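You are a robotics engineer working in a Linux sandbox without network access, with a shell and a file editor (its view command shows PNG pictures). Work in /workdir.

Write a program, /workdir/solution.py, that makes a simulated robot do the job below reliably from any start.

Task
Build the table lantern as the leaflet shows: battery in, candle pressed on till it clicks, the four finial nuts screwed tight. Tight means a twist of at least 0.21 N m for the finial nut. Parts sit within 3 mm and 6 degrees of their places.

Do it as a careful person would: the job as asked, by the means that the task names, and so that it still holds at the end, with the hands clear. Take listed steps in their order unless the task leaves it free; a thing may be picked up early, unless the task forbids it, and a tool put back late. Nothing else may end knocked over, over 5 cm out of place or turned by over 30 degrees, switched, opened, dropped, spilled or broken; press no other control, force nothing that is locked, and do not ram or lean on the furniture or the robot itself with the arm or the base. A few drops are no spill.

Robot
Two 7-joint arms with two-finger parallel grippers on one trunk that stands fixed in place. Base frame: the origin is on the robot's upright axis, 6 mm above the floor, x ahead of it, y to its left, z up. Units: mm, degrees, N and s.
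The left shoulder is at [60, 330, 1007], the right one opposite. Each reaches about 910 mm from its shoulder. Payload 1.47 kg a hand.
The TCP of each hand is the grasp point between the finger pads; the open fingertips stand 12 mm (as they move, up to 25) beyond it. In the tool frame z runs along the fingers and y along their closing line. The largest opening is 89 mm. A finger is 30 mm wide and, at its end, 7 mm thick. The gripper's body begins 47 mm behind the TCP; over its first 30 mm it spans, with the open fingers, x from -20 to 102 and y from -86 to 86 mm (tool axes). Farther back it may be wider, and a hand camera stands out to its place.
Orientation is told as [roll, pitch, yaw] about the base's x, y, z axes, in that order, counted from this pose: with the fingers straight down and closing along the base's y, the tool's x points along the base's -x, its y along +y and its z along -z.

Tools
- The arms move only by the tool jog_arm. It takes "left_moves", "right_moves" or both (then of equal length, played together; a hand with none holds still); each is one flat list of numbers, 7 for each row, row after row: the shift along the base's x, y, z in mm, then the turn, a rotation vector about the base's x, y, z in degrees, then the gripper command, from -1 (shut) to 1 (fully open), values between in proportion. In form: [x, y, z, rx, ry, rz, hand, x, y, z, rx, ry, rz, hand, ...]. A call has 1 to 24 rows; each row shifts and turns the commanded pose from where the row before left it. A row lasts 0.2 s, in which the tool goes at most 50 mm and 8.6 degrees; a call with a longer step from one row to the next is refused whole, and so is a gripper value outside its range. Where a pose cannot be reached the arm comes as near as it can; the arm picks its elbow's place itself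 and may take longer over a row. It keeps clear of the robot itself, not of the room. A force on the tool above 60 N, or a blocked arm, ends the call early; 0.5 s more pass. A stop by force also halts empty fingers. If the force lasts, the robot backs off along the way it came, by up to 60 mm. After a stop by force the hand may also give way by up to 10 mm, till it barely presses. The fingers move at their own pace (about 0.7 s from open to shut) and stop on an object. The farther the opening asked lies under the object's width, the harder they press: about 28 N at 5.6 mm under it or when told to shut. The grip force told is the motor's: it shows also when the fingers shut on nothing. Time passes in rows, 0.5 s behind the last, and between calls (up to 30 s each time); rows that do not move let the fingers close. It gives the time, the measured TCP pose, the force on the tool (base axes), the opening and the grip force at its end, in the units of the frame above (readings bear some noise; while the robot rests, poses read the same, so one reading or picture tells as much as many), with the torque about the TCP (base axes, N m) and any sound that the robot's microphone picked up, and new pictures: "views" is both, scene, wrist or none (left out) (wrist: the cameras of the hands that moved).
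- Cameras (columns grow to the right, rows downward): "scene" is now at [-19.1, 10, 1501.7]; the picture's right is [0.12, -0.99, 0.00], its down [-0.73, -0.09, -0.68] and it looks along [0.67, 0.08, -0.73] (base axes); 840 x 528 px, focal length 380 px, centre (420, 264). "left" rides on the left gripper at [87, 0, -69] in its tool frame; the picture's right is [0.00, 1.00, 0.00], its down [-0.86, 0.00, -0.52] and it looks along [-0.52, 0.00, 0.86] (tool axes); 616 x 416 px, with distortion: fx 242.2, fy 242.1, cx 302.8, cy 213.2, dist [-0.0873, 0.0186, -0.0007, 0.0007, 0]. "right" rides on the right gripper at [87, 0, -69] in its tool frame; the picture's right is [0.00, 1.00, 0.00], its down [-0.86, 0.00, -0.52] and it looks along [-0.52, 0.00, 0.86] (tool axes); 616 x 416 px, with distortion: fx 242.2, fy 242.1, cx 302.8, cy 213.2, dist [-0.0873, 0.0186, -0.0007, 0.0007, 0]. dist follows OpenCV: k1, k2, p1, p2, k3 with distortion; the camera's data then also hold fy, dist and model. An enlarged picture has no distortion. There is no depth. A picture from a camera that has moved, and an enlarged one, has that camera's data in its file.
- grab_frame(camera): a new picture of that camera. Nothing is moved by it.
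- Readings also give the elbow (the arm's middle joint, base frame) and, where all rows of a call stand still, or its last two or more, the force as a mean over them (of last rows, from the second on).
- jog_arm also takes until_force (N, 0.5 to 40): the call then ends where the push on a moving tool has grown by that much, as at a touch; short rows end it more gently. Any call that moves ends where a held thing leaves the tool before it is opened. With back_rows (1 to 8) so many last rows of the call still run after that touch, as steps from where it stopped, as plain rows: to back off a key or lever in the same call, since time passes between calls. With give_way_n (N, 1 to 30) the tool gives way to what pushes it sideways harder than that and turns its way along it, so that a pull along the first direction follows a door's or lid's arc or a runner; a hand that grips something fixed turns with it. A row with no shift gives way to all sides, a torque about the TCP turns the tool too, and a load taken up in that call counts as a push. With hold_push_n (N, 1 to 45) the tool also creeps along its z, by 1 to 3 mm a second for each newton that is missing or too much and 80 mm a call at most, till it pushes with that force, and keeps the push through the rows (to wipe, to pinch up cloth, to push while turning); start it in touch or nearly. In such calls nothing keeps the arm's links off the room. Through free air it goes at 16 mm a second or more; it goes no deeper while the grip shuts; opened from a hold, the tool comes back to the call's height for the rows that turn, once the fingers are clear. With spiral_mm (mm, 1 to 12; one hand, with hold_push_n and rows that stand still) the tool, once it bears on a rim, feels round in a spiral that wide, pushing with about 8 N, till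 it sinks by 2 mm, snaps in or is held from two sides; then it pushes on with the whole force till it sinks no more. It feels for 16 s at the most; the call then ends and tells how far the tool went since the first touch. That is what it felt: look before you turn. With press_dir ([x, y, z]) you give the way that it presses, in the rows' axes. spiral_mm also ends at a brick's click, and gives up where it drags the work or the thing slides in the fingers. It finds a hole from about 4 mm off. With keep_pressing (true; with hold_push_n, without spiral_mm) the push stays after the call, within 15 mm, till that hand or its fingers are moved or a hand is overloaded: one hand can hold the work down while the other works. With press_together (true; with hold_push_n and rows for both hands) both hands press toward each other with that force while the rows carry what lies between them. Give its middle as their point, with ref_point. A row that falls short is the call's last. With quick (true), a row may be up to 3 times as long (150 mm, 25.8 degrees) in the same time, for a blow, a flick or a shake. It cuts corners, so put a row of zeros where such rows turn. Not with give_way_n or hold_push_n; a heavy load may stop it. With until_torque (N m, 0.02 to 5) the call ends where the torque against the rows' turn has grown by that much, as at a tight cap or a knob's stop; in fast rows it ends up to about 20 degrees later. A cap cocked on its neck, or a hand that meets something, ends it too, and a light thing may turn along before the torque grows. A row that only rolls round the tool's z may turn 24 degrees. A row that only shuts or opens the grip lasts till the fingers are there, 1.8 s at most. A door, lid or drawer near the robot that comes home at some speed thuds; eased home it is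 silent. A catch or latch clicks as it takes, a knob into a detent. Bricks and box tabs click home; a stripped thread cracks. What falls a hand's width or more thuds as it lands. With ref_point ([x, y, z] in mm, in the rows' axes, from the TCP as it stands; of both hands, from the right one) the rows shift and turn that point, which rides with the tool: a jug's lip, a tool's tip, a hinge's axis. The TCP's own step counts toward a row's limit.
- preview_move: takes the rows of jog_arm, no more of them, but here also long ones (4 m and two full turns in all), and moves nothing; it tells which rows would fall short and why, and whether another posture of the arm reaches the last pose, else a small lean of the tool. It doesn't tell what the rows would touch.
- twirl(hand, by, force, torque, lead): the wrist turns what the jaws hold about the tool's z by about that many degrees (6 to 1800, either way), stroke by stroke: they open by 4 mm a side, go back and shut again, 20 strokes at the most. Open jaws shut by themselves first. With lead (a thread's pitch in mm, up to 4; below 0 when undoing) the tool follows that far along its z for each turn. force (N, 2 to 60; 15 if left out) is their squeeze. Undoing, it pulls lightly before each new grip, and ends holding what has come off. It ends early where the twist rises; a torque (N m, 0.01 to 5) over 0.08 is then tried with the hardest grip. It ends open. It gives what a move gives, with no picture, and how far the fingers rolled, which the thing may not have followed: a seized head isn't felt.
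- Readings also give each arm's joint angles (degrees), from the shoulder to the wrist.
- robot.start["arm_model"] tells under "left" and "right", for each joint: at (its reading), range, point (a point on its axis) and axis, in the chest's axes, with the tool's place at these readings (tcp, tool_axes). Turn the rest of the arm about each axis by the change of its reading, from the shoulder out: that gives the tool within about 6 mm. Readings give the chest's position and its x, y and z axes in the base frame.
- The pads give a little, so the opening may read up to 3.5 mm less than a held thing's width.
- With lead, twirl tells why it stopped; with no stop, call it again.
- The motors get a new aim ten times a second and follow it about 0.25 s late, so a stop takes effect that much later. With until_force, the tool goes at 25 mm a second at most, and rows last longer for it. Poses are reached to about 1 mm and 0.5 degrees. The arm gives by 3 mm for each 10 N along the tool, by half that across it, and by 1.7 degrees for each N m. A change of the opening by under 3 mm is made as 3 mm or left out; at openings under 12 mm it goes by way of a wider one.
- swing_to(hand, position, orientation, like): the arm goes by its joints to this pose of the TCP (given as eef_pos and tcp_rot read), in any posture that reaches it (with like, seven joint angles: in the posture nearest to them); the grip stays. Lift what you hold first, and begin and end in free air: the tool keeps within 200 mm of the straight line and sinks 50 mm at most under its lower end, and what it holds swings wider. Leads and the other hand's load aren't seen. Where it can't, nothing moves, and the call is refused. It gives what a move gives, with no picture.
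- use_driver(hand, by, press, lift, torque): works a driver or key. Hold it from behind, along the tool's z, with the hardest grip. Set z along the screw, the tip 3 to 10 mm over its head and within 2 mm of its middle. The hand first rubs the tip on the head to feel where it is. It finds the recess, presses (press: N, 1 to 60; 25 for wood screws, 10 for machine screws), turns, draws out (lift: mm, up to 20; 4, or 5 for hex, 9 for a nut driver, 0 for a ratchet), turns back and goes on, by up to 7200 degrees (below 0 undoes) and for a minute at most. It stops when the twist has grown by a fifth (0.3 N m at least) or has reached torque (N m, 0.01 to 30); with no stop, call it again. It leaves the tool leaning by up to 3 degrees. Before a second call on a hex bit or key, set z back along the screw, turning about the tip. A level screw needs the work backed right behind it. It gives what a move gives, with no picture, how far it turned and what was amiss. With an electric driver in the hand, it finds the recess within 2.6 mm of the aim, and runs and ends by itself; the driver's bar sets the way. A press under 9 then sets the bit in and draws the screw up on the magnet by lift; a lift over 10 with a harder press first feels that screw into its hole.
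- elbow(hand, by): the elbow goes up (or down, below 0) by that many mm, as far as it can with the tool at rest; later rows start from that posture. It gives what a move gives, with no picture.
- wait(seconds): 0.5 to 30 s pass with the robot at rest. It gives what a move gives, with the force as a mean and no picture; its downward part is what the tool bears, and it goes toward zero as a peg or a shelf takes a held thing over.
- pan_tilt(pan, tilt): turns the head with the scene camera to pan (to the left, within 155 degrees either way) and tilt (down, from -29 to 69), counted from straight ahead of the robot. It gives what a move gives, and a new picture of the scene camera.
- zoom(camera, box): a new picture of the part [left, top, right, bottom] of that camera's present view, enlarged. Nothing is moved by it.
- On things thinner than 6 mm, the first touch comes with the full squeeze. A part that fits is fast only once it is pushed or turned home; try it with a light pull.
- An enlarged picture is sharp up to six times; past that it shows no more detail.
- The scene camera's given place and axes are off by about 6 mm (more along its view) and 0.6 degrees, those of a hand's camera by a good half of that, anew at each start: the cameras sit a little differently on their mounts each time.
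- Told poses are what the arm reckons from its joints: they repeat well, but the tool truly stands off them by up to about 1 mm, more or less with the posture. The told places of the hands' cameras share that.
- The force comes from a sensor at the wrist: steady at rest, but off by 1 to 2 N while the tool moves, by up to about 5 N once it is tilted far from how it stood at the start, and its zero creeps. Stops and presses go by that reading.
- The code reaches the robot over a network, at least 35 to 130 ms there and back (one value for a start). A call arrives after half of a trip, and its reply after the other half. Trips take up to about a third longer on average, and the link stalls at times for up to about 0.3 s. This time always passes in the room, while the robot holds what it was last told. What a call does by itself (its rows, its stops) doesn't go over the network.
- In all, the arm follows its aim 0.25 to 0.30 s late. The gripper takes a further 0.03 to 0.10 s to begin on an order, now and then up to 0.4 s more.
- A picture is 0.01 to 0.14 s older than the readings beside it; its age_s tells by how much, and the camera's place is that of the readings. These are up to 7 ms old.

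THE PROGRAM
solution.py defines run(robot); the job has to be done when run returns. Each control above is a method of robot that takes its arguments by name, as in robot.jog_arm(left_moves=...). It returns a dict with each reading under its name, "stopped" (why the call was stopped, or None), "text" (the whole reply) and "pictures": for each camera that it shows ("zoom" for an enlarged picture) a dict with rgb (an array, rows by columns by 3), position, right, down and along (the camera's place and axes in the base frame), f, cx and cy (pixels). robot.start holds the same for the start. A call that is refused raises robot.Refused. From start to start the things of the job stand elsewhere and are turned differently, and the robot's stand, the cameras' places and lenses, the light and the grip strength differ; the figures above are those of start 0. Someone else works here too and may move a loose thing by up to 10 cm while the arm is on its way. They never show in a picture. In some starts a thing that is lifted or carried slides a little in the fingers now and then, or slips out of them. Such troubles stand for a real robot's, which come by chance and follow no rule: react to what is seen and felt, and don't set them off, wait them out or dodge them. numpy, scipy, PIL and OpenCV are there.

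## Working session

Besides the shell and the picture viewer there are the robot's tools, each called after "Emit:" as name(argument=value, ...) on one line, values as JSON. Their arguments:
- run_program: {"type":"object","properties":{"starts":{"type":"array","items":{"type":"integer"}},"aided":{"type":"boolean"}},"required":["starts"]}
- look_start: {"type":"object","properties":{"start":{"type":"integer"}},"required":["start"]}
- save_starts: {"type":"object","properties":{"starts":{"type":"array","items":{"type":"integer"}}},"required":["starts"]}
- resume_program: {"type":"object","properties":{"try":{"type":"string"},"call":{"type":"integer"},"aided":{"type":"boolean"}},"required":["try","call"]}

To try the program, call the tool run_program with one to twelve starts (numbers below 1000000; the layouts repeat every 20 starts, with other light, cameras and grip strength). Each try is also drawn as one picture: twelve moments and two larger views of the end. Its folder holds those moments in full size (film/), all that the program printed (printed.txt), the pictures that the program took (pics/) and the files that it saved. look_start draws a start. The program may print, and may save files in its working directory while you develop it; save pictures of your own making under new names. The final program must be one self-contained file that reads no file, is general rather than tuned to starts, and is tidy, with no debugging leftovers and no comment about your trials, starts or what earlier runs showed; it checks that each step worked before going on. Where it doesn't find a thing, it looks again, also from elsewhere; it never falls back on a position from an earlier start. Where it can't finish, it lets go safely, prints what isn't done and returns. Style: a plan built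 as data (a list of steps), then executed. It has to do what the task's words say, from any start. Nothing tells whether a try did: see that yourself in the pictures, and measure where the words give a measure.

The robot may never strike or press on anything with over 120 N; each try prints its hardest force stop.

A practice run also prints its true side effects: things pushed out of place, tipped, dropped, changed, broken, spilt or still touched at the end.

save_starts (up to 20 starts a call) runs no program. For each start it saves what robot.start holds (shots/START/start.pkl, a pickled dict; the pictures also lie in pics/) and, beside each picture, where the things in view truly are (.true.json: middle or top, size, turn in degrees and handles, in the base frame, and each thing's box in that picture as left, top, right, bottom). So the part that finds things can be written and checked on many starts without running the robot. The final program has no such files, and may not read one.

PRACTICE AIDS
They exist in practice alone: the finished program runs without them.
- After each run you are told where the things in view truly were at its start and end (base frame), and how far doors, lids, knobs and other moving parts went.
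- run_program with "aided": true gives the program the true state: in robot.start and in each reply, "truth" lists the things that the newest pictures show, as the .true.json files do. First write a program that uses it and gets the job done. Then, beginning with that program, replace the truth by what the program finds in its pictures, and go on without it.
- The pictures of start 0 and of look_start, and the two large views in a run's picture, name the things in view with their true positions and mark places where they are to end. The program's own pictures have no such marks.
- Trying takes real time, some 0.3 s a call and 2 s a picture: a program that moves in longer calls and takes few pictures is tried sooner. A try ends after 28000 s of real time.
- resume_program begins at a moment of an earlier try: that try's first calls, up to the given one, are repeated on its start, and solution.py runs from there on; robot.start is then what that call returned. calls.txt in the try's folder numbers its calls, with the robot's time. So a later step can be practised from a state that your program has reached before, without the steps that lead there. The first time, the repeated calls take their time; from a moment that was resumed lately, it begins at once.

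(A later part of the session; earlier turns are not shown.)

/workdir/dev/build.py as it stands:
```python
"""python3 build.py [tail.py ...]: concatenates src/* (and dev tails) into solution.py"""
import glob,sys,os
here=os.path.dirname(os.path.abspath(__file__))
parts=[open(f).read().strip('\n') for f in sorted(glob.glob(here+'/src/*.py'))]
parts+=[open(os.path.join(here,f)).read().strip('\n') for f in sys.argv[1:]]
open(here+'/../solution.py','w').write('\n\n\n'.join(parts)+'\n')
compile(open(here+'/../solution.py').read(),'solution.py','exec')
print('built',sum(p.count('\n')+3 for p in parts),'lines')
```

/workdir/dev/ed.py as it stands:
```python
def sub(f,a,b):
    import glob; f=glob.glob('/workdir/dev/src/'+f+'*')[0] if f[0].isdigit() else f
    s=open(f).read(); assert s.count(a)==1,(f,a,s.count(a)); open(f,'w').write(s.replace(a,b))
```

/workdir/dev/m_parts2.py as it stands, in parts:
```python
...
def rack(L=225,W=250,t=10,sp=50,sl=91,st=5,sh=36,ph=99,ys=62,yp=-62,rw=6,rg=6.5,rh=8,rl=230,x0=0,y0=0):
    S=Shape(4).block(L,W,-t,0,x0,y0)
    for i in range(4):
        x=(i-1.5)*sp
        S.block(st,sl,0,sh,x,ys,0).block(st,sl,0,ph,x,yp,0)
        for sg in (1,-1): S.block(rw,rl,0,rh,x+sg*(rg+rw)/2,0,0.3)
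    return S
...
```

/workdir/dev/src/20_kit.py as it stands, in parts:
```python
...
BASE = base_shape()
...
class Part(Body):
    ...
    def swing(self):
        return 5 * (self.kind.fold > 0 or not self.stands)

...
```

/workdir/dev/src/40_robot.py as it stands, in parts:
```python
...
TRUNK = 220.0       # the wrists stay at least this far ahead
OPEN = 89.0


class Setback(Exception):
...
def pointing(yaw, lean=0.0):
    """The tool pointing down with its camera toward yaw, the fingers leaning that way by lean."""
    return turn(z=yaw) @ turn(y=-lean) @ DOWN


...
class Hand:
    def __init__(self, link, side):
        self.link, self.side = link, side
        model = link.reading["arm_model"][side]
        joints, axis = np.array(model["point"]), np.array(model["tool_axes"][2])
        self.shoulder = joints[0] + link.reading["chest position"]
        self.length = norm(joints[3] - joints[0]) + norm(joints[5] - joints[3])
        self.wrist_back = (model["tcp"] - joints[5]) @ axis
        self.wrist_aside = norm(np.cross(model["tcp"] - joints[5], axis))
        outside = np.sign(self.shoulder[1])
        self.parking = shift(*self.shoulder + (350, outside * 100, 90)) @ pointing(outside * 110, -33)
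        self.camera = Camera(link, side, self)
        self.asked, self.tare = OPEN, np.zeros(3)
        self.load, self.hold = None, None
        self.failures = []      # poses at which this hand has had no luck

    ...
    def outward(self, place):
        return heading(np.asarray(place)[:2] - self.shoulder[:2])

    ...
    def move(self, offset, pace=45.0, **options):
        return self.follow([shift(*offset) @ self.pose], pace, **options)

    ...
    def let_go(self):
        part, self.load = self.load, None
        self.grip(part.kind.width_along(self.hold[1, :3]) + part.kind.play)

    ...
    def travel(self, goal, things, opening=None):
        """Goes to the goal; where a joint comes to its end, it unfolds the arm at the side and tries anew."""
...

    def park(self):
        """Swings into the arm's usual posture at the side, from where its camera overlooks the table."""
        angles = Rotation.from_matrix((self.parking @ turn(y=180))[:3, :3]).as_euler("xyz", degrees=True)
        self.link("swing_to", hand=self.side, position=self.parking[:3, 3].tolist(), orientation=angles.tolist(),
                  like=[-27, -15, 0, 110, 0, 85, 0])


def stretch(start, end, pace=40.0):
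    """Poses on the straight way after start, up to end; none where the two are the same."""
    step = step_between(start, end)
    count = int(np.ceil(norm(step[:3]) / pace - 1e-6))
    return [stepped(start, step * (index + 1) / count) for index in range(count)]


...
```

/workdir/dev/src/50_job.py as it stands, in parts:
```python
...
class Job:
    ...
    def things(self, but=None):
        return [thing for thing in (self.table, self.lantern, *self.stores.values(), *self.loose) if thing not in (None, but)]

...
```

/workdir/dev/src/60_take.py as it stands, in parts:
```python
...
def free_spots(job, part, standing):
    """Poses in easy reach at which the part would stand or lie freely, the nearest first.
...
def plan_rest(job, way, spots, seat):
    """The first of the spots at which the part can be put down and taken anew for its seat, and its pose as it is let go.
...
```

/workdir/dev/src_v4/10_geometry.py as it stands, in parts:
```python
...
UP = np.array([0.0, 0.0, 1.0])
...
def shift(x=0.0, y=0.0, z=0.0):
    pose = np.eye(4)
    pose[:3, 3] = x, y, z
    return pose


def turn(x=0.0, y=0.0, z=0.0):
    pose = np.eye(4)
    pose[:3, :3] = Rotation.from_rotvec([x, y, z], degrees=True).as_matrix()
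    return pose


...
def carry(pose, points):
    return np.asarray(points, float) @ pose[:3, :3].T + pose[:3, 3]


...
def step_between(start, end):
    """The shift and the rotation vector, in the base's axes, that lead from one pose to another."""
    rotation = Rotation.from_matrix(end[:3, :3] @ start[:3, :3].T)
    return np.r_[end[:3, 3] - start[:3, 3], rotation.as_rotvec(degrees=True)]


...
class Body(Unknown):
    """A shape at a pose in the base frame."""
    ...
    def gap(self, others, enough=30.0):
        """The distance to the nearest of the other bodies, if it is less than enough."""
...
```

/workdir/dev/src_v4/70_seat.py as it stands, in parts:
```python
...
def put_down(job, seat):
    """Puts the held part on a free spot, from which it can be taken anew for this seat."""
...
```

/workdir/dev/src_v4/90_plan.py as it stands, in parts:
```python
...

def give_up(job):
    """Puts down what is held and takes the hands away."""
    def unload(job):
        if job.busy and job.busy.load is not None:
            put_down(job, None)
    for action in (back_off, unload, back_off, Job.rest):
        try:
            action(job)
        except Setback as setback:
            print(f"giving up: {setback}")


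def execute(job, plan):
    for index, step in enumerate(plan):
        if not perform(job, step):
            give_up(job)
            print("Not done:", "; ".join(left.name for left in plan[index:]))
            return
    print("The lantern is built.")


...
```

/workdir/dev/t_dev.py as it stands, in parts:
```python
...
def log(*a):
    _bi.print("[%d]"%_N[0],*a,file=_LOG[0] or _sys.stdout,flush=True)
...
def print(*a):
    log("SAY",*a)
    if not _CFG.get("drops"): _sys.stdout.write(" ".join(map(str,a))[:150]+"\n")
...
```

View /tmp/m.png

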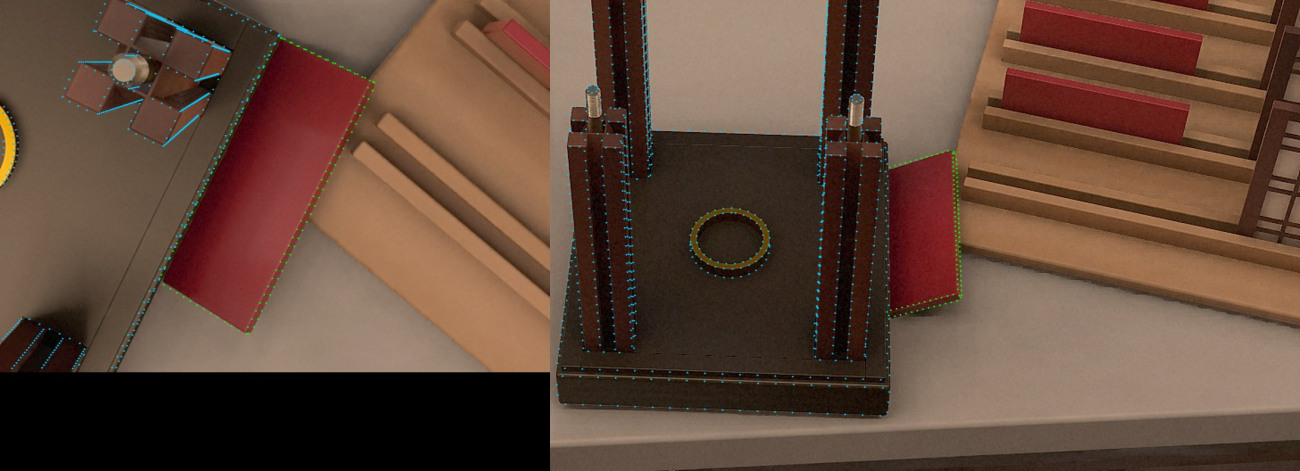

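```bash
cd /workdir/dev; python3 - <<'EOF'
from ed import sub
sub('50','''    """Near the table's edge, between the arms and clear of the tray and the rack."""''','''    """Near the table's edge, between the arms, clear of the tray and with room for a hand beside the rack."""''')
sub('50','''        places.append((Body(BASE, pose).gap(job.stores.values(), 30) - abs(y - 10) / 2, pose))''',
'''        room = Body(BASE, pose).gap(job.stores.values(), 30) + Body(BASE, pose).gap([job.stores["rack"]], 75) / 3
        places.append((room - (y - 10) ** 2 / 180, pose))''')
sub('40','''all(norm(step_between(pose, failure)) > 8 for failure in self.failures))''','''all(norm(step_between(pose, failure) * (1, 1, 0.2, 1, 1, 1)) > 8 for failure in self.failures))''')
EOF
export OMP_NUM_THREADS=1; (python3 o_plan.py 495 0 1 2 3 4 5 6 7 8 9 10 11 12 13 14 15 16 17 18 19 > /tmp/plan.txt 2>&1 &)
cat > ../solution.py <<'EOF'
import itertools
def run(robot):
    like=[-27,-15,0,110,0,85,0]
    def sw(p,o,**k):
        try:
            r=robot.swing_to(hand='right',position=list(p),orientation=list(o),**k); print('OK',p,o,k,r['right_joint angles'],r['right_grip_width']); return True
        except robot.Refused as e: print('no',p,o,str(e)[:30]); return False
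    print(robot.start['right_joint angles'])
    for p,o in [((410,-430,1097),(0,-33,70)),((410,-430,1000),(0,-33,70)),((410,-430,1000),(0,0,70)),((350,-600,1000),(0,0,70)),((450,-430,1020),(0,0,0)),((450,-430,1020),(0,0,180)),((450,-430,1020),(0,0,-90)),((650,-500,1200),(0,-80,-15)),((650,-500,1200),(0,80,165))]:
        if sw(p,o,like=like): break
    sw((410,-430,1097),(0,-33,70),like=like)
EOF
```

```text
(no output)
```

Emit:
resume_program(try="056_start11", call=509)

```text
start 11: the program ran to its end; ended at 817 s after 9 calls; force stops 0; side effects: lantern skirt1 is still touched; picture: runs/057_start11/film.png
truly, at the start (base frame, mm): lantern base middle [762.0, 49.0, 827.0], turned -87.0 degrees; lantern battery middle [767.0, 320.0, 753.0], turned -90.0 degrees; grooved post middle [612.0, 275.0, 813.0], turned -90.0 degrees; skirt board middle [592.0, -226.0, 761.0], turned -94.0 degrees; lattice panel middle [584.0, -350.0, 792.0], turned -94.0 degrees; grooved post middle [612.0, 210.0, 813.0], turned -90.0 degrees; skirt board middle [642.0, -229.0, 761.0], turned -94.0 degrees; lattice panel middle [634.0, -353.0, 792.0], turned -94.0 degrees; grooved post middle [547.0, 275.0, 813.0], turned -90.0 degrees; skirt board middle [692.0, -233.0, 761.0], turned -94.0 degrees; lattice panel middle [684.0, -356.0, 792.0], turned -94.0 degrees; grooved post middle [547.0, 210.0, 813.0], turned -90.0 degrees; skirt board middle [742.0, -236.0, 761.0], turned -94.0 degrees; lattice panel middle [734.0, -360.0, 792.0], turned -94.0 degrees; top frame middle [592.0, 383.0, 756.0], turned -90.0 degrees; lantern roof middle [742.0, 407.0, 765.0], turned -90.0 degrees
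truly, at the end (base frame, mm): lantern base middle [567.0, 16.0, 827.0], turned -89.0 degrees; lantern battery middle [767.0, 320.0, 753.0], turned -90.0 degrees; grooved post middle [513.0, 66.0, 829.0], turned -88.0 degrees; skirt board middle [619.0, 18.0, 781.0], turned 92.0 degrees; lattice panel middle [584.0, -350.0, 792.0], turned -94.0 degrees; grooved post middle [517.0, -37.0, 829.0], turned -88.0 degrees; skirt board middle [403.0, -447.0, 1047.0], turned -110.0 degrees; lattice panel middle [634.0, -353.0, 792.0], turned -94.0 degrees; grooved post middle [618.0, 69.0, 829.0], turned -91.0 degrees; skirt board middle [692.0, -232.0, 761.0], turned -94.0 degrees; lattice panel middle [684.0, -356.0, 792.0], turned -94.0 degrees; grooved post middle [620.0, -35.0, 829.0], turned -87.0 degrees; skirt board middle [742.0, -236.0, 761.0], turned -94.0 degrees; lattice panel middle [734.0, -359.0, 792.0], turned -94.0 degrees; top frame middle [592.0, 383.0, 756.0], turned -90.0 degrees; lantern roof middle [742.0, 407.0, 765.0], turned -90.0 degrees
[-92.2, 45.8, 101.7, 90.1, 164.7, -83.2, -63.7]
no (410, -430, 1097) (0, -33, 70) it found no way there; nothing
no (410, -430, 1000) (0, -33, 70) it found no way there; nothing
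no (410, -430, 1000) (0, 0, 70) it found no way there; nothing
no (350, -600, 1000) (0, 0, 70) it found no way there; nothing
no (450, -430, 1020) (0, 0, 0) it found no way there; nothing
no (450, -430, 1020) (0, 0, 180) it found no way there; nothing
no (450, -430, 1020) (0, 0, -90) it found no way there; nothing
OK (650, -500, 1200) (0, -80, -15) {'like': [-27, -15, 0, 110, 0, 85, 0]} [-88.8, 41.0, 107.8, 117.8, 55.2, -46.7, 94.5] 4.8
OK (410, -430, 1097) (0, -33, 70) {'like': [-27, -15, 0, 110, 0, 85, 0]} [-60.9, -20.5, 19.5, 118.5, 36.9, 94.7, 65.4] 4.8
```

```bash
cd /workdir/dev; python3 - <<'EOF'
s=open('src/40_robot.py').read()
a=s.index('    def park(self):'); b=s.index('def stretch(')
s=s[:a]+'''    def swing(self, goal):
        angles = Rotation.from_matrix((goal @ turn(y=180))[:3, :3]).as_euler("xyz", degrees=True)
        self.link("swing_to", hand=self.side, position=goal[:3, 3].tolist(), orientation=angles.tolist(), like=POSTURE)

    def park(self):
        """Swings into the arm's usual posture at the side, from where its camera overlooks the table.

        A wrist that is bent the wrong way has to be straightened first."""
        try:
            self.swing(self.parking)
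        except Setback:
            self.swing(self.outstretched)
            self.swing(self.parking)


'''+s[b:]
s=s.replace('''pointing(outside * 110, -33)
''','''pointing(outside * 110, -33)
        self.outstretched = shift(*self.shoulder + (590, outside * 170, 190)) @ pointing(outside * 195, -80)
''')
s=s.replace('''OPEN = 89.0
''','''OPEN = 89.0
POSTURE = [-27, -15, 0, 110, 0, 85, 0]
''')
open('src/40_robot.py','w').write(s)
EOF
sed -E 's/batt:[^ ]* +cand:[^ ]* +//; s/ +/ /g' /tmp/plan.txt | cut -c1-260
```

```text
[0] 0 [581. 20.] post:l10 l0 l0 l0 boar:r0f13 r0f13 r0f13 r0f13 pane:r5 r0 r0 r0t3 fram:l0 nut:l0/LR l0/L l5/LR l0/LR roof:l0 1s
[0] 1 [581. 10.] post:l15 l0 l0 l0 boar:r0f13 r0f13 r0f13 r0f13 pane:r5 r0 r0 r0 fram:l0 nut:l5/LR l0/L l0/LR l0/LR roof:l0 1s
[0] 2 [581. 25.] post:l10 l0 l0 l0 boar:r0f13 r0f13 r0f13 r0f13 pane:r5 r0 r0 r0t3 fram:l0 nut:l0/LR l0/L l0/LR l0/LR roof:l0 1s
[0] 3 [581. 10.] post:l10 l0 l0 l0 boar:r0f13 r0f13 r0f13 r0f13 pane:r0 r0 r0 r0 fram:l0 nut:l0/LR l0/L l0/LR l0/LR roof:l4 2s
[0] 4 [581. 40.] post:l10 l0 l0 l0 boar:r0f13 r0f13 r0f13 r0f13 pane:r10 r5 r0 r0 fram:l0 nut:l0/LR l0/L l5/LR l0/LR roof:l0 2s
[0] 5 [581. 40.] post:l10 l0 l0 l0 boar:r0f13 r0f13 r0f13 r0t3f13 pane:r10 r5 r0 r0 fram:l0 nut:l0/LR l0/L l0/LR l0/LR roof:l0 1s
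[0] 6 [581. 10.] post:l15 l0 l0 l0 boar:r0f13 r0f13 r0f13 r0f13 pane:r5 r0 r0 r0 fram:l0 nut:l5/LR l0/L l0/LR l0/LR roof:l0 2s
[0] 7 [581. 40.] post:l10 l0 l0 l0 boar:r0f13 r0f13 r0f13 r0f13 pane:r10 r5 r0 r0 fram:l0 nut:l0/LR l0/L l5/LR l5/LR roof:l0 2s
[0] 8 [581. 10.] post:l10 l0 l0 l0 boar:r0f13 r0f13 r0f13 r0f13 pane:r0 r0 r0 r0 fram:l0 nut:l0/LR l0/L l0/LR l0/LR roof:l0 1s
[0] 9 [581. 25.] post:l10 l0 l0 l0 boar:r0f13 r0f13 r0f13 r0f13 pane:r5 r0 r0 r0 fram:l0 nut:l0/LR l0/L l0/LR l0/LR roof:l0 2s
[0] 10 [581. 40.] post:l10 l0 l0 l0 boar:r0f13 r0f13 r0f13 r0f13 pane:r10 r5 r0 r0 fram:l0 nut:l0/LR l0/L l5/LR l0/LR roof:l4 2s
[0] 11 [581. 10.] post:l10 l0 l0 l0 boar:r0f13 r0f13 r0f13 r0f13 pane:r0 r0 r0 r0 fram:l0 nut:l0/LR l0/L l0/LR l0/LR roof:l0 1s
[0] 12 [581. 10.] post:l15 l0 l0 l0 boar:r0f13 r0f13 r0f13 r0f13 pane:r5 r0 r0 r0 fram:l0 nut:l0/LR l0/L l5/LR l0/LR roof:l4 2s
[0] 13 [581. 40.] post:l10 l0 l0 l0 boar:r0f13 r0f13 r0f13 r0f13 pane:r10 r5 r0 r0 fram:l0 nut:l0/LR l0/L l5/LR l0/LR roof:l0 1s
[0] 14 [581. 40.] post:l10 l0 l0 l0 boar:r0f13 r0f13 r0f13 r0f13 pane:r10 r5 r0 r0 fram:l0 nut:l0/LR l0/L l0/LR l0/LR roof:l0 1s
[0] 15 [581. 10.] post:l15 l0 l0 l0 boar:r0f13 r0f13 r0f13 r0f13 pane:r5 r0 r0 r0 fram:l0 nut:l0/LR l0/L l0/LR l0/LR roof:l4 2s
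[0] 16 [581. 50.] post:l10 l0 l0 l0 boar:r0f13 r0f13 r0f13 r8t3f43 pane:r10 r5 r0 r0t3 fram:l0 nut:l0/LR l0/L l0/LR l0/LR roof:l0 1s
[0] 17 [581. -5.] post:l15 l0 l0 l0 boar:r0f13 r0f13 r0f13 r0f13 pane:r0 r0 r0 r0 fram:l0 nut:l5/R l0/LR l5/LR l0/LR roof:l0 1s
[0] 18 [581. 40.] post:l10 l0 l0 l0 boar:r0f13 r0f13 r0f13 r0f13 pane:r10 r5 r0 r0t3 fram:l0 nut:l0/LR l0/L l0/LR l0/LR roof:l0 1s
[0] 19 [581. 40.] post:l10 l0 l0 l0 boar:r0f13 r0f13 r0f13 r0f13 pane:r10 r5 r0 r0 fram:l0 nut:l0/LR l0/L l0/LR l0/LR roof:l0 1s
```

```bash
cd /workdir/dev; python3 - <<'EOF'
from ed import sub
sub('90','''def give_up(job):
    """Puts down what is held and takes the hands away."""
    def unload(job):
        if job.busy and job.busy.load is not None:
            put_down(job, None)
    for action in (back_off, unload, back_off, Job.rest):
''','''def unload(job):
    """Puts down what is held; where it cannot stand, it is laid on the table beside the kit."""
    hand = job.busy
    if hand is None or hand.load is None:
        return
    if plan_rest(job, job.way, free_spots(job, hand.load, True), None):
        put_down(job, None)
    else:
        aside = carry(job.table.pose, (130, 560 * np.sign(hand.shoulder[1]), 200))
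        hand.travel(shift(*aside) @ pointing(hand.outward(aside), 20), job.things())
        hand.move(-200 * UP, 5, until_force=4)
        hand.let_go()


def give_up(job):
    """Puts down what is held and takes the hands away."""
    for action in (back_off, unload, back_off, Job.rest):
''')
s=open('build.py').read()
s=s.replace("parts+=[","if len(sys.argv)==1: parts=['\\n'.join(l for l in p.split('\\n') if not l.strip().startswith('log(')) for p in parts]\nparts+=[")
open('build.py','w').write(s)
EOF
python3 build.py; grep -n "log(" ../solution.py; python3 -m pyflakes ../solution.py 2>&1 | head; python3 - <<'EOF'
import ast,re,collections
src=open('/workdir/solution.py').read(); t=ast.parse(src)
names=set()
for n in ast.walk(t):
    if isinstance(n,(ast.FunctionDef,ast.ClassDef)): names.add(n.name)
    if isinstance(n,ast.Name) and isinstance(n.ctx,ast.Store) and n.id.isupper(): names.add(n.id)
    if isinstance(n,(ast.Import,ast.ImportFrom)): names|={a.asname or a.name for a in n.names}
print('unused',[n for n in names if len(re.findall(r'\b%s\b'%n,src))<2]); print(max(map(len,src.split('\n'))), sum(len(l)>130 for l in src.split('\n')))
EOF
export OMP_NUM_THREADS=1; python3 o_plan.py 522 4 5 7 10 13 14 16 18 19 17 | sed -E 's/batt:[^ ]* +cand:[^ ]* +//; s/ +/ /g' | cut -c1-260; python3 build.py
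```

```text
built 2378 lines
524:        self.tones = np.log(self.rgb + 30)
python3.13: No module named pyflakes
unused ['run', '__call__']
140 13
[0] 4 [608. 40.] post:l15 l5 l0 l0 boar:l0f13 r0f13 r0f13 r0f13 pane:r20 r10 r0 r0 fram:l0 nut:l5/R l0/L l5/LR l0/LR roof:l0 2s
[0] 5 [608. 40.] post:l15 l5 l0 l0 boar:l0t3f13 r0f13 r0f13 r0t3f13 pane:r20 r10 r0 r0 fram:l0 nut:l5/R l0/L l0/LR l0/LR roof:l0 1s
[0] 7 [608. 40.] post:l15 l5 l0 l0 boar:l0t3f13 r8f43 r0f13 r0f13 pane:r20 r10 r0 r0 fram:l0 nut:l5/R l0/L l5/LR l5/LR roof:l0 3s
built 2378 lines
Traceback (most recent call last):
  File "/workdir/dev/o_plan.py", line 42, in <module>
    r,part=route(job,kind,seat); o+=r
           ~~~~~^^^^^^^^^^^^^^^
  File "/workdir/dev/o_plan.py", line 27, in route
    P=Pusher(job,part); p=P.first_push()
  File "/workdir/dev/src/65_push.py", line 81, in __init__
    self.walls = [store for name, store in job.stores.items() if norm(store.place - job.origins[name]) < DRIFT]
                                                                                    ~~~~~~~~~~~^^^^^^
KeyError: 'tray'
```

```bash
cd /workdir/dev; grep -n "def choose_workplace" -A48 src/50_job.py; cat o_plan.py
```

```text
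151:def choose_workplace(job):
152-    """Near the table's edge, between the arms, clear of the tray and with room for a hand beside the rack."""
153-    places = []
154-    for y in range(-60, 101, 5):
155-        x = max(carry(job.table.pose, (0, y + side - job.table.place[1], 0))[0] for side in (-75, 75)) + 80
156-        pose = upright(max(x, 560), y, job.table.place[2])
157-        room = Body(BASE, pose).gap(job.stores.values(), 30) + Body(BASE, pose).gap([job.stores["rack"]], 75) / 3
158-        places.append((room - (y - 10) ** 2 / 180, pose))
159-    return max(places, key=lambda place: place[0])[1]
160-
161-
162-def rod_grasp(job, rod, pull):
163-    """A hand and a pose from which to pinch this rod and pull it, so low down that the base does not tip."""
164-    options = []
165-    for hand, yaw, lean in itertools.product(job.hands, range(-45, 46, 15), (62, 68)):
166-        pose = shift(*rod) @ pointing(yaw, lean) @ shift(z=-10)
167-        back = carry(turn(z=yaw), (-55, 0, 15))
168-        stations = [shift(*offset) @ pose for offset in (0 * back, back, pull, pull + back)]
169-        if all(hand.reaches(station) for station in stations):
170-            room = min(hand.body(station, 35).gap(job.things(job.lantern), 25) for station in stations)
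171-            room = min(room, hand.body(pose, 35).gap([job.lantern], 25) + 15)
172-            options.append((room + 6 * (hand is job.busy) - abs(yaw) / 15 - lean / 6, room, hand, pose, back))
173-    _, room, hand, pose, back = max(options, key=lambda option: option[0], default=(0, 0, None, None, None))
174-    if room < 5:
175-        raise Setback("no hand can get at the base")
176-    return job.use(hand), pose, back
177-
178-
179-def draw_base(job):
180-    """Walks the base to the workplace, pulling its two near rods in turn."""
181-    lantern, workplace, height = job.lantern, choose_workplace(job), 70
182-    for _ in range(24):
183-        relocate(job, lantern, "base")
184-        square = upright(*lantern.place, wrap(yaw_of(lantern.pose), 90))
185-        near = [(-ROD, ROD, height), (-ROD, -ROD, height)]
186-        rods = carry(square, near)
187-        lags = (carry(workplace, near) - rods) * (1, 1, 0)
188-        first, second = np.argsort(-norm(lags, axis=1))
189-        if norm(lags[first]) < 9:
190-            lantern.pose = square
191-            job.rest()
192-            return
193-        pull = lags[first] * min(1, 1 - (norm(lags[second]) - 36) / norm(lags[first]))
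194-        hand, pose, back = rod_grasp(job, rods[first], pull)
195-        hand.grip(35)
196-        if norm(hand.pose[:3, 3] - pose[:3, 3]) < 160 and hand.pose[0, 3] < pose[0, 3] - 20:
197-            hand.follow([shift(*back) @ pose], 25)
198-        else:
199-            hand.travel(shift(*back) @ pose, job.things())
# offline: plans all grasps on the true layouts
import replay; from replay import *
import pickle,json,time
def make(k,edge=500,yaw0=0):
    class R: start=pickle.load(open('../shots/%d/start.pkl'%k,'rb'))
    job=Job(R); T={}
    for f in glob.glob('../shots/%d/pics/*.true.json'%k):
        for t in json.load(open(f))['things']: T.setdefault(t['name'],[]).append(t)
    z=T['lantern base'][0]['foot_top_z'][0]; job.table=Body(TABLE,upright(edge,10,z))
    for n,kind in (('top frame',FRAME),('lantern roof',ROOF),('lantern battery',BATTERY)):
        if n in T: t=T[n][0]; tray=upright(*t['centre'][:2],z,t['yaw']+90)@shift(*-kind.homes[0][:2,3]); break
    bs=[(t,62) for t in T.get('skirt board',[])]+[(t,-62) for t in T.get('lattice panel',[])]
    ps=np.array([(turn(z=-(t['yaw']+90))@shift(*t['centre']))[:2,3]-(0,y) for t,y in bs]); yaw=bs[0][0]['yaw']+90
    rack=turn(z=yaw)@shift(ps[:,0].min()+75,ps[:,1].mean(),z)
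    job.stores={'tray':Body(TRAY,tray),'rack':Body(RACK,rack)}
    job.lantern=Body(BASE,choose_workplace(job)@upright(6,0,0,yaw0))
    job.loose=[Part(kind,job.stores[kind.store].pose@h) for kind in KINDS for h in kind.homes]
    return job
def tag(way): return way.hand.side[0]+'%d%s%s'%(round(tilt_of(way.hold@DOWN)),'t%d'%round(tilt_of(way.take)) if 1<tilt_of(way.take)<9 else '','f%d'%way.fall if way.fall else '')+('x' if way.width==36 else '')+('' if way.part.stands else '[tilt %.0f roll %.0f]'%(tilt_of(way.part.pose@way.take@inv(way.hold)@DOWN),way.hand.roll(way.part.pose@way.take@inv(way.hold))))
def route(job,kind,seat,parts=None):
    o=''
    parts=parts or [p for p in job.loose if p.kind is kind]
    for _ in range(12):
        way=choose_way(job,parts,seat)
        if way is None:
            part=parts[0]
            P=Pusher(job,part); p=P.first_push()
            if p is None: return o+'FAIL',part
            o+='%s%s%d(%.0f@%.0f h%.0f t%.0f)'%('rear%d'%p.side if p.side else 'push',p.stance.hand.side[0],p.stance.opening,p.length,p.yaw,p.height-job.table.place[2],tilt_of(p.stance.tool@DOWN))
            off=p.length*p.toward; part.pose=p.reared if p.side else shift(*off+P.relief.lifts(P.below,[off])[0]*UP)@part.pose; continue
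        o+=tag(way)
        if way.put is not None: return o,way.part
        s,p=plan_rest(job,way,free_spots(job,way.part,True),seat) or plan_rest(job,way,free_spots(job,way.part,False),seat); t=p@inv(way.hold)
        o+='>(%d,%d%s%s)'%(*s[:2,3],'' if s[2,2]>.5 else ' lying','' if tilt_of(t@DOWN)<31 else ' tilt %.0f roll %.0f'%(tilt_of(t@DOWN),way.hand.roll(t))); way.part.pose=s
    return o+'LOOP',parts[0]
if __name__=='__main__':
  for k in map(int,sys.argv[2:]):
    job=make(k,float(sys.argv[1])); out=[]; t=time.time()
    for kind in KINDS:
        o=kind.name.split()[-1][:4]+':'
        for seat in kind.seats:
            r,part=route(job,kind,seat); o+=r
            job.loose.remove(part)
            if kind is NUT:
                hold=inv(shift(z=3)@DOWN@shift(z=-fingertips(36)))
                o+='/'+''.join(h.side[0].upper() for h in job.hands if any(merit(job,Way(part,h,hold),job.lantern.pose@seat@shift(z=6)@s,4) is not None for s in kind.turns))
            o+=' '; job.lantern.shape=Shape().include(job.lantern.shape).include(kind.shape,seat)
        out.append(o)
    log(k,job.lantern.place[:2].round(),' '.join(out),'%.0fs'%(time.time()-t))
```

```bash
cd /workdir/dev; grep -n "origins" src/*.py | head; python3 - <<'E'
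from ed import sub
sub('50','''        places.append((room - (y - 10) ** 2 / 180, pose))''','''        stretch = 1 + max(x - 575, 0) / 4
        places.append((room - stretch * (y - 10) ** 2 / 180, pose))''')
E
```

```text
src/50_job.py:17:        self.table, self.lantern, self.stores, self.origins = None, None, {}, {}
src/50_job.py:245:    job.origins = {name: store.place for name, store in job.stores.items()}
src/65_push.py:81:        self.walls = [store for name, store in job.stores.items() if norm(store.place - job.origins[name]) < DRIFT]
```

```bash
cd /workdir/dev; sed -i "s/^    job.lantern=Body(BASE,choose_workplace/    job.origins={n:s.place for n,s in job.stores.items()}\n&/" o_plan.py; python3 build.py t_dev.py >/dev/null; head -20 replay.py; export OMP_NUM_THREADS=1; (timeout 560 python3 o_plan.py 522 4 5 7 10 13 14 16 18 19 > /tmp/p522.txt 2>&1 &  timeout 560 python3 o_plan.py 505 4 5 7 10 13 14 16 18 19 > /tmp/p505.txt 2>&1; wait); cat /tmp/p522.txt /tmp/p505.txt | cut -c1-330
```

```text
"""python3 replay.py RUN [STEP [UNTIL]]: replays a recorded try offline with the present source (pictures go to /tmp/rp)"""
import glob,sys,os,pickle,numpy as np,cv2
here=os.path.dirname(os.path.abspath(__file__))
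for f in sorted(glob.glob(here+'/src/*.py'))+[here+'/t_dev.py']: exec(compile(open(f).read(),f,'exec'))
class Diverged(BaseException): pass
def records(run):
    with open(run+'/rec.pkl','rb') as f:
        while True:
            try: yield pickle.load(f)
            except EOFError: return
def unpack(r):
    if 'pictures' in r: r['pictures']={k:{**v,'rgb':cv2.imdecode(v['rgb'],1)} for k,v in r['pictures'].items()}
    return r
class Replay:
    class Refused(Exception): pass
    def __init__(s,run,skip=0):
        s.it=records(run); s.start=unpack(next(s.it)[2])
        for _ in range(skip): s.start={**s.start,**{k:v for k,v in next(s.it)[2].items() if k!='pictures'}}
    def __getattr__(s,name):
        def call(**kw):
[0] 4 [608.  15.] batt:l10>(752,330)l0  cand:l0  post:l20 l5 l0 l0  boar:r8f43 r0f13 r0f13 r0f13  pane:r15 r5 r0 r0  fram:l0  nut:l5/R l0/L l5/LR l0/LR  roof:l0  2s
[0] 5 [608.  20.] batt:l0  cand:l0  post:l20 l5 l0 l0  boar:r8f43 r0f13 r0f13 r0t3f13  pane:r15 r5 r0 r0  fram:l0  nut:l5/R l0/L l0/LR l0/LR  roof:l0  1s
[0] 7 [608.  20.] batt:l10>(732,170)l0  cand:l0  post:l20 l5 l0 l0  boar:r8f43 r0f13 r0f13 r0f13  pane:r15 r5 r0 r0  fram:l0  nut:l5/R l0/L l5/LR l5/LR  roof:l0  3s
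[0] 10 [608.  15.] batt:l10>(732,170)l0  cand:l0  post:l15 l5 l0 l0  boar:r0f13 r0f13 r0f13 r0f13  pane:r15 r5 r0 r0  fram:l0  nut:l5/R l0/L l5/LR l0/LR  roof:l4  2s
[0] 13 [608.  15.] batt:l0  cand:l0  post:l20 l5 l0 l0  boar:r8f43 r0f13 r0f13 r0f13  pane:r15 r5 r0 r0  fram:l0  nut:l5/R l0/L l5/LR l0/LR  roof:l0  1s
[0] 14 [608.  15.] batt:l0  cand:l0  post:l20 l5 l0 l0  boar:r8f43 r0f13 r0f13 r0f13  pane:r15 r5 r0 r0  fram:l0  nut:l5/R l0/L l0/LR l0/LR  roof:l0  1s
[0] 16 [608.  10.] batt:l0  cand:l0  post:l20 l5 l0 l0  boar:r0f13 r0f13 r0f13 r8t3f43  pane:r15 r5 r0 r0t3  fram:l0  nut:l5/R l0/L l0/LR l0/LR  roof:l0  1s
[0] 18 [608.  15.] batt:l0  cand:l0  post:l20 l5 l0 l0  boar:r8f43 r0f13 r0f13 r0f13  pane:r15 r5 r0 r0t3  fram:l0  nut:l5/R l0/L l0/LR l0/LR  roof:l0  1s
[0] 19 [608.  15.] batt:l0  cand:l0  post:l15 l5 l0 l0  boar:r0f13 r0f13 r0f13 r0f13  pane:r10 r5 r0 r0  fram:l0  nut:l5/R l0/L l0/LR l0/LR  roof:l0  1s
[0] 4 [591.  20.] batt:l10>(755,350)l0  cand:l0  post:l15 l5 l0 l0  boar:r0f13 r0f13 r0f13 r0f13  pane:r10 r5 r0 r0  fram:l0  nut:l5/LR l0/L l5/LR l0/LR  roof:l0  2s
[0] 5 [591.  25.] batt:l0  cand:l0  post:l15 l5 l0 l0  boar:r0f13 r0f13 r0f13 r0t3f13  pane:r10 r5 r0 r0  fram:l0  nut:l5/LR l0/L l0/LR l0/LR  roof:l0  1s
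[0] 7 [591.  20.] batt:l10>(755,330)l0  cand:l0  post:l15 l5 l0 l0  boar:r0f13 r0f13 r0f13 r0f13  pane:r10 r5 r0 r0  fram:l0  nut:l5/R l0/L l5/LR l5/LR  roof:l0  2s
[0] 10 [591.  20.] batt:l10>(715,170)l0  cand:l0  post:l15 l0 l0 l0  boar:r0f13 r0f13 r0f13 r0f13  pane:r10 r5 r0 r0  fram:l0  nut:l5/LR l0/L l5/LR l0/LR  roof:l4  2s
[0] 13 [591.  20.] batt:l0  cand:l0  post:l15 l5 l0 l0  boar:r0f13 r0f13 r0f13 r0f13  pane:r10 r5 r0 r0  fram:l0  nut:l5/R l0/L l5/LR l0/LR  roof:l0  1s
[0] 14 [591.  20.] batt:l0  cand:l0  post:l15 l5 l0 l0  boar:r0f13 r0f13 r0f13 r0f13  pane:r10 r5 r0 r0  fram:l0  nut:l5/R l0/L l0/LR l0/LR  roof:l0  1s
[0] 16 [591.  45.] batt:l0  cand:l0  post:l10 l0 l0 l0  boar:r8f43 r0f13 r0f13 r8t3f43  pane:r15 r5 r0 r0t3  fram:l0  nut:l0/LR l0/L l0/LR l0/LR  roof:l0  1s
[0] 18 [591.  20.] batt:l0  cand:l0  post:l15 l5 l0 l0  boar:r0f13 r0f13 r0f13 r0f13  pane:r10 r5 r0 r0t3  fram:l0  nut:l5/R l0/L l0/LR l0/LR  roof:l0  1s
[0] 19 [591.  20.] batt:l0  cand:l0  post:l15 l0 l0 l0  boar:r0f13 r0f13 r0f13 r0f13  pane:r5 r0 r0 r0  fram:l0  nut:l0/LR l0/L l0/LR l0/LR  roof:l0  1s
```

```bash
cd /workdir/dev; python3 build.py; wc ../solution.py; python3 -m pyflakes ../solution.py 2>&1 | head; cat build.py; wc -l src/*; cat src/00_head.py src/90_plan.py
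```

```text
built 2379 lines
  2377  14502 115728 ../solution.py
python3.13: No module named pyflakes
"""python3 build.py [tail.py ...]: concatenates src/* (and dev tails) into solution.py"""
import glob,sys,os
here=os.path.dirname(os.path.abspath(__file__))
parts=[open(f).read().strip('\n') for f in sorted(glob.glob(here+'/src/*.py'))]
if len(sys.argv)==1: parts=['\n'.join(l for l in p.split('\n') if not l.strip().startswith('log(')) for p in parts]
parts+=[open(os.path.join(here,f)).read().strip('\n') for f in sys.argv[1:]]
open(here+'/../solution.py','w').write('\n\n\n'.join(parts)+'\n')
compile(open(here+'/../solution.py').read(),'solution.py','exec')
print('built',sum(p.count('\n')+3 for p in parts),'lines')
    22 src/00_head.py
   274 src/10_geometry.py
   207 src/20_kit.py
   299 src/30_vision.py
   317 src/40_robot.py
   247 src/50_job.py
   136 src/55_find.py
   184 src/60_take.py
   227 src/65_push.py
   356 src/70_seat.py
   103 src/90_plan.py
  2372 total
"""Builds the table lantern of the leaflet.

Every part is found by fitting its shape to the edges in the cameras' pictures. The job is a list of
steps (PLAN); each step is checked by sight and touch before the next one begins.
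"""
import copy
import heapq
import itertools
from dataclasses import dataclass
from functools import cached_property, lru_cache

import cv2
import numpy as np
from numpy.linalg import inv, norm
from scipy.linalg import block_diag
from scipy.ndimage import gaussian_filter, map_coordinates
from scipy.spatial import cKDTree
from scipy.spatial.transform import Rotation

CORNERS = [(1, 1), (1, -1), (-1, -1), (-1, 1)]


# ---------------------------------------------------------------- the plan

@dataclass
class Step:
    name: str
    action: callable
    arguments: tuple = ()


PLAN = [
    Step("find the kit", survey),
    Step("draw the base within reach", draw_base),
    Step("calibrate the cameras", calibrate),
    Step("battery in", mount, (BATTERY, 0, start_in, press_in)),
    Step("candle pressed on", mount, (CANDLE, 0, set_on, click_on)),
    *(Step(f"post {index + 1}", mount, (POST, index, set_home, nudge)) for index in range(4)),
    *(Step(f"skirt board {index + 1}", mount, (SKIRT, index, set_home, nudge)) for index in range(4)),
    *(Step(f"lattice panel {index + 1}", mount, (PANEL, index, set_home, nudge)) for index in range(4)),
    Step("top frame", mount, (FRAME, 0, set_home, nudge)),
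    *(Step(f"finial nut {index + 1} tight", mount, (NUT, index, set_on, screw_tight)) for index in range(4)),
    Step("roof", mount, (ROOF, 0, set_home, nudge)),
    Step("hands clear", Job.rest),
]
ATTEMPTS = 10


def back_off(job):
    """Draws the working hand straight up; a held part that will not come along is left where it sticks."""
    hand = job.busy
    if hand is None or job.table is None:
        return
    top = job.lantern.corners[-1, 2] + 20
    if hand.load is not None and hand.load.place[2] < top - 5:
        if "force" in str(hand.rise(hand.pose[2, 3] + top - hand.load.place[2], until_force=12)) and hand.force[2] < -5:
            hand.let_go()
    if hand.load is None:
        hand.grip(max(hand.asked, min(hand.opening + 12, OPEN)))
        hand.rise(top + 45)


def regroup(job, attempt):
    """Gets ready for another attempt; a part still in the hand is given a new grip at every second one."""
    back_off(job)
    if job.busy and job.busy.load is not None:
        relocate(job, job.lantern, "lantern")
        if attempt % 2 == 0:
            job.way.hold, job.way.put = job.busy.hold, None
    elif len(job.stores) == 2:
        if job.way and not job.way.placed:
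            job.lost.append(job.way.part)
            job.way = None
        take_stock(job)


def perform(job, step):
    for attempt in range(ATTEMPTS):
        try:
            if attempt:
                regroup(job, attempt)
            step.action(job, *step.arguments)
            return True
        except Setback as setback:
            print(f"{step.name}: {setback}")
        except Impasse as impasse:
            print(f"{step.name}: {impasse}")
            break
    return False


def unload(job):
    """Puts down what is held; where it cannot stand, it is laid on the table beside the kit."""
    hand = job.busy
    if hand is None or hand.load is None:
        return
    if plan_rest(job, job.way, free_spots(job, hand.load, True), None):
        put_down(job, None)
    else:
        aside = carry(job.table.pose, (130, 560 * np.sign(hand.shoulder[1]), 200))
        hand.travel(shift(*aside) @ pointing(hand.outward(aside), 20), job.things())
        hand.move(-200 * UP, 5, until_force=4)
        hand.let_go()


def give_up(job):
    """Puts down what is held and takes the hands away."""
    for action in (back_off, unload, back_off, Job.rest):
        try:
            action(job)
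        except Setback as setback:
            print(f"giving up: {setback}")


def execute(job, plan):
    for index, step in enumerate(plan):
        if not perform(job, step):
            give_up(job)
            print("Not done:", "; ".join(left.name for left in plan[index:]))
            return
    print("The lantern is built.")


def run(robot):
    execute(Job(robot), PLAN)
```

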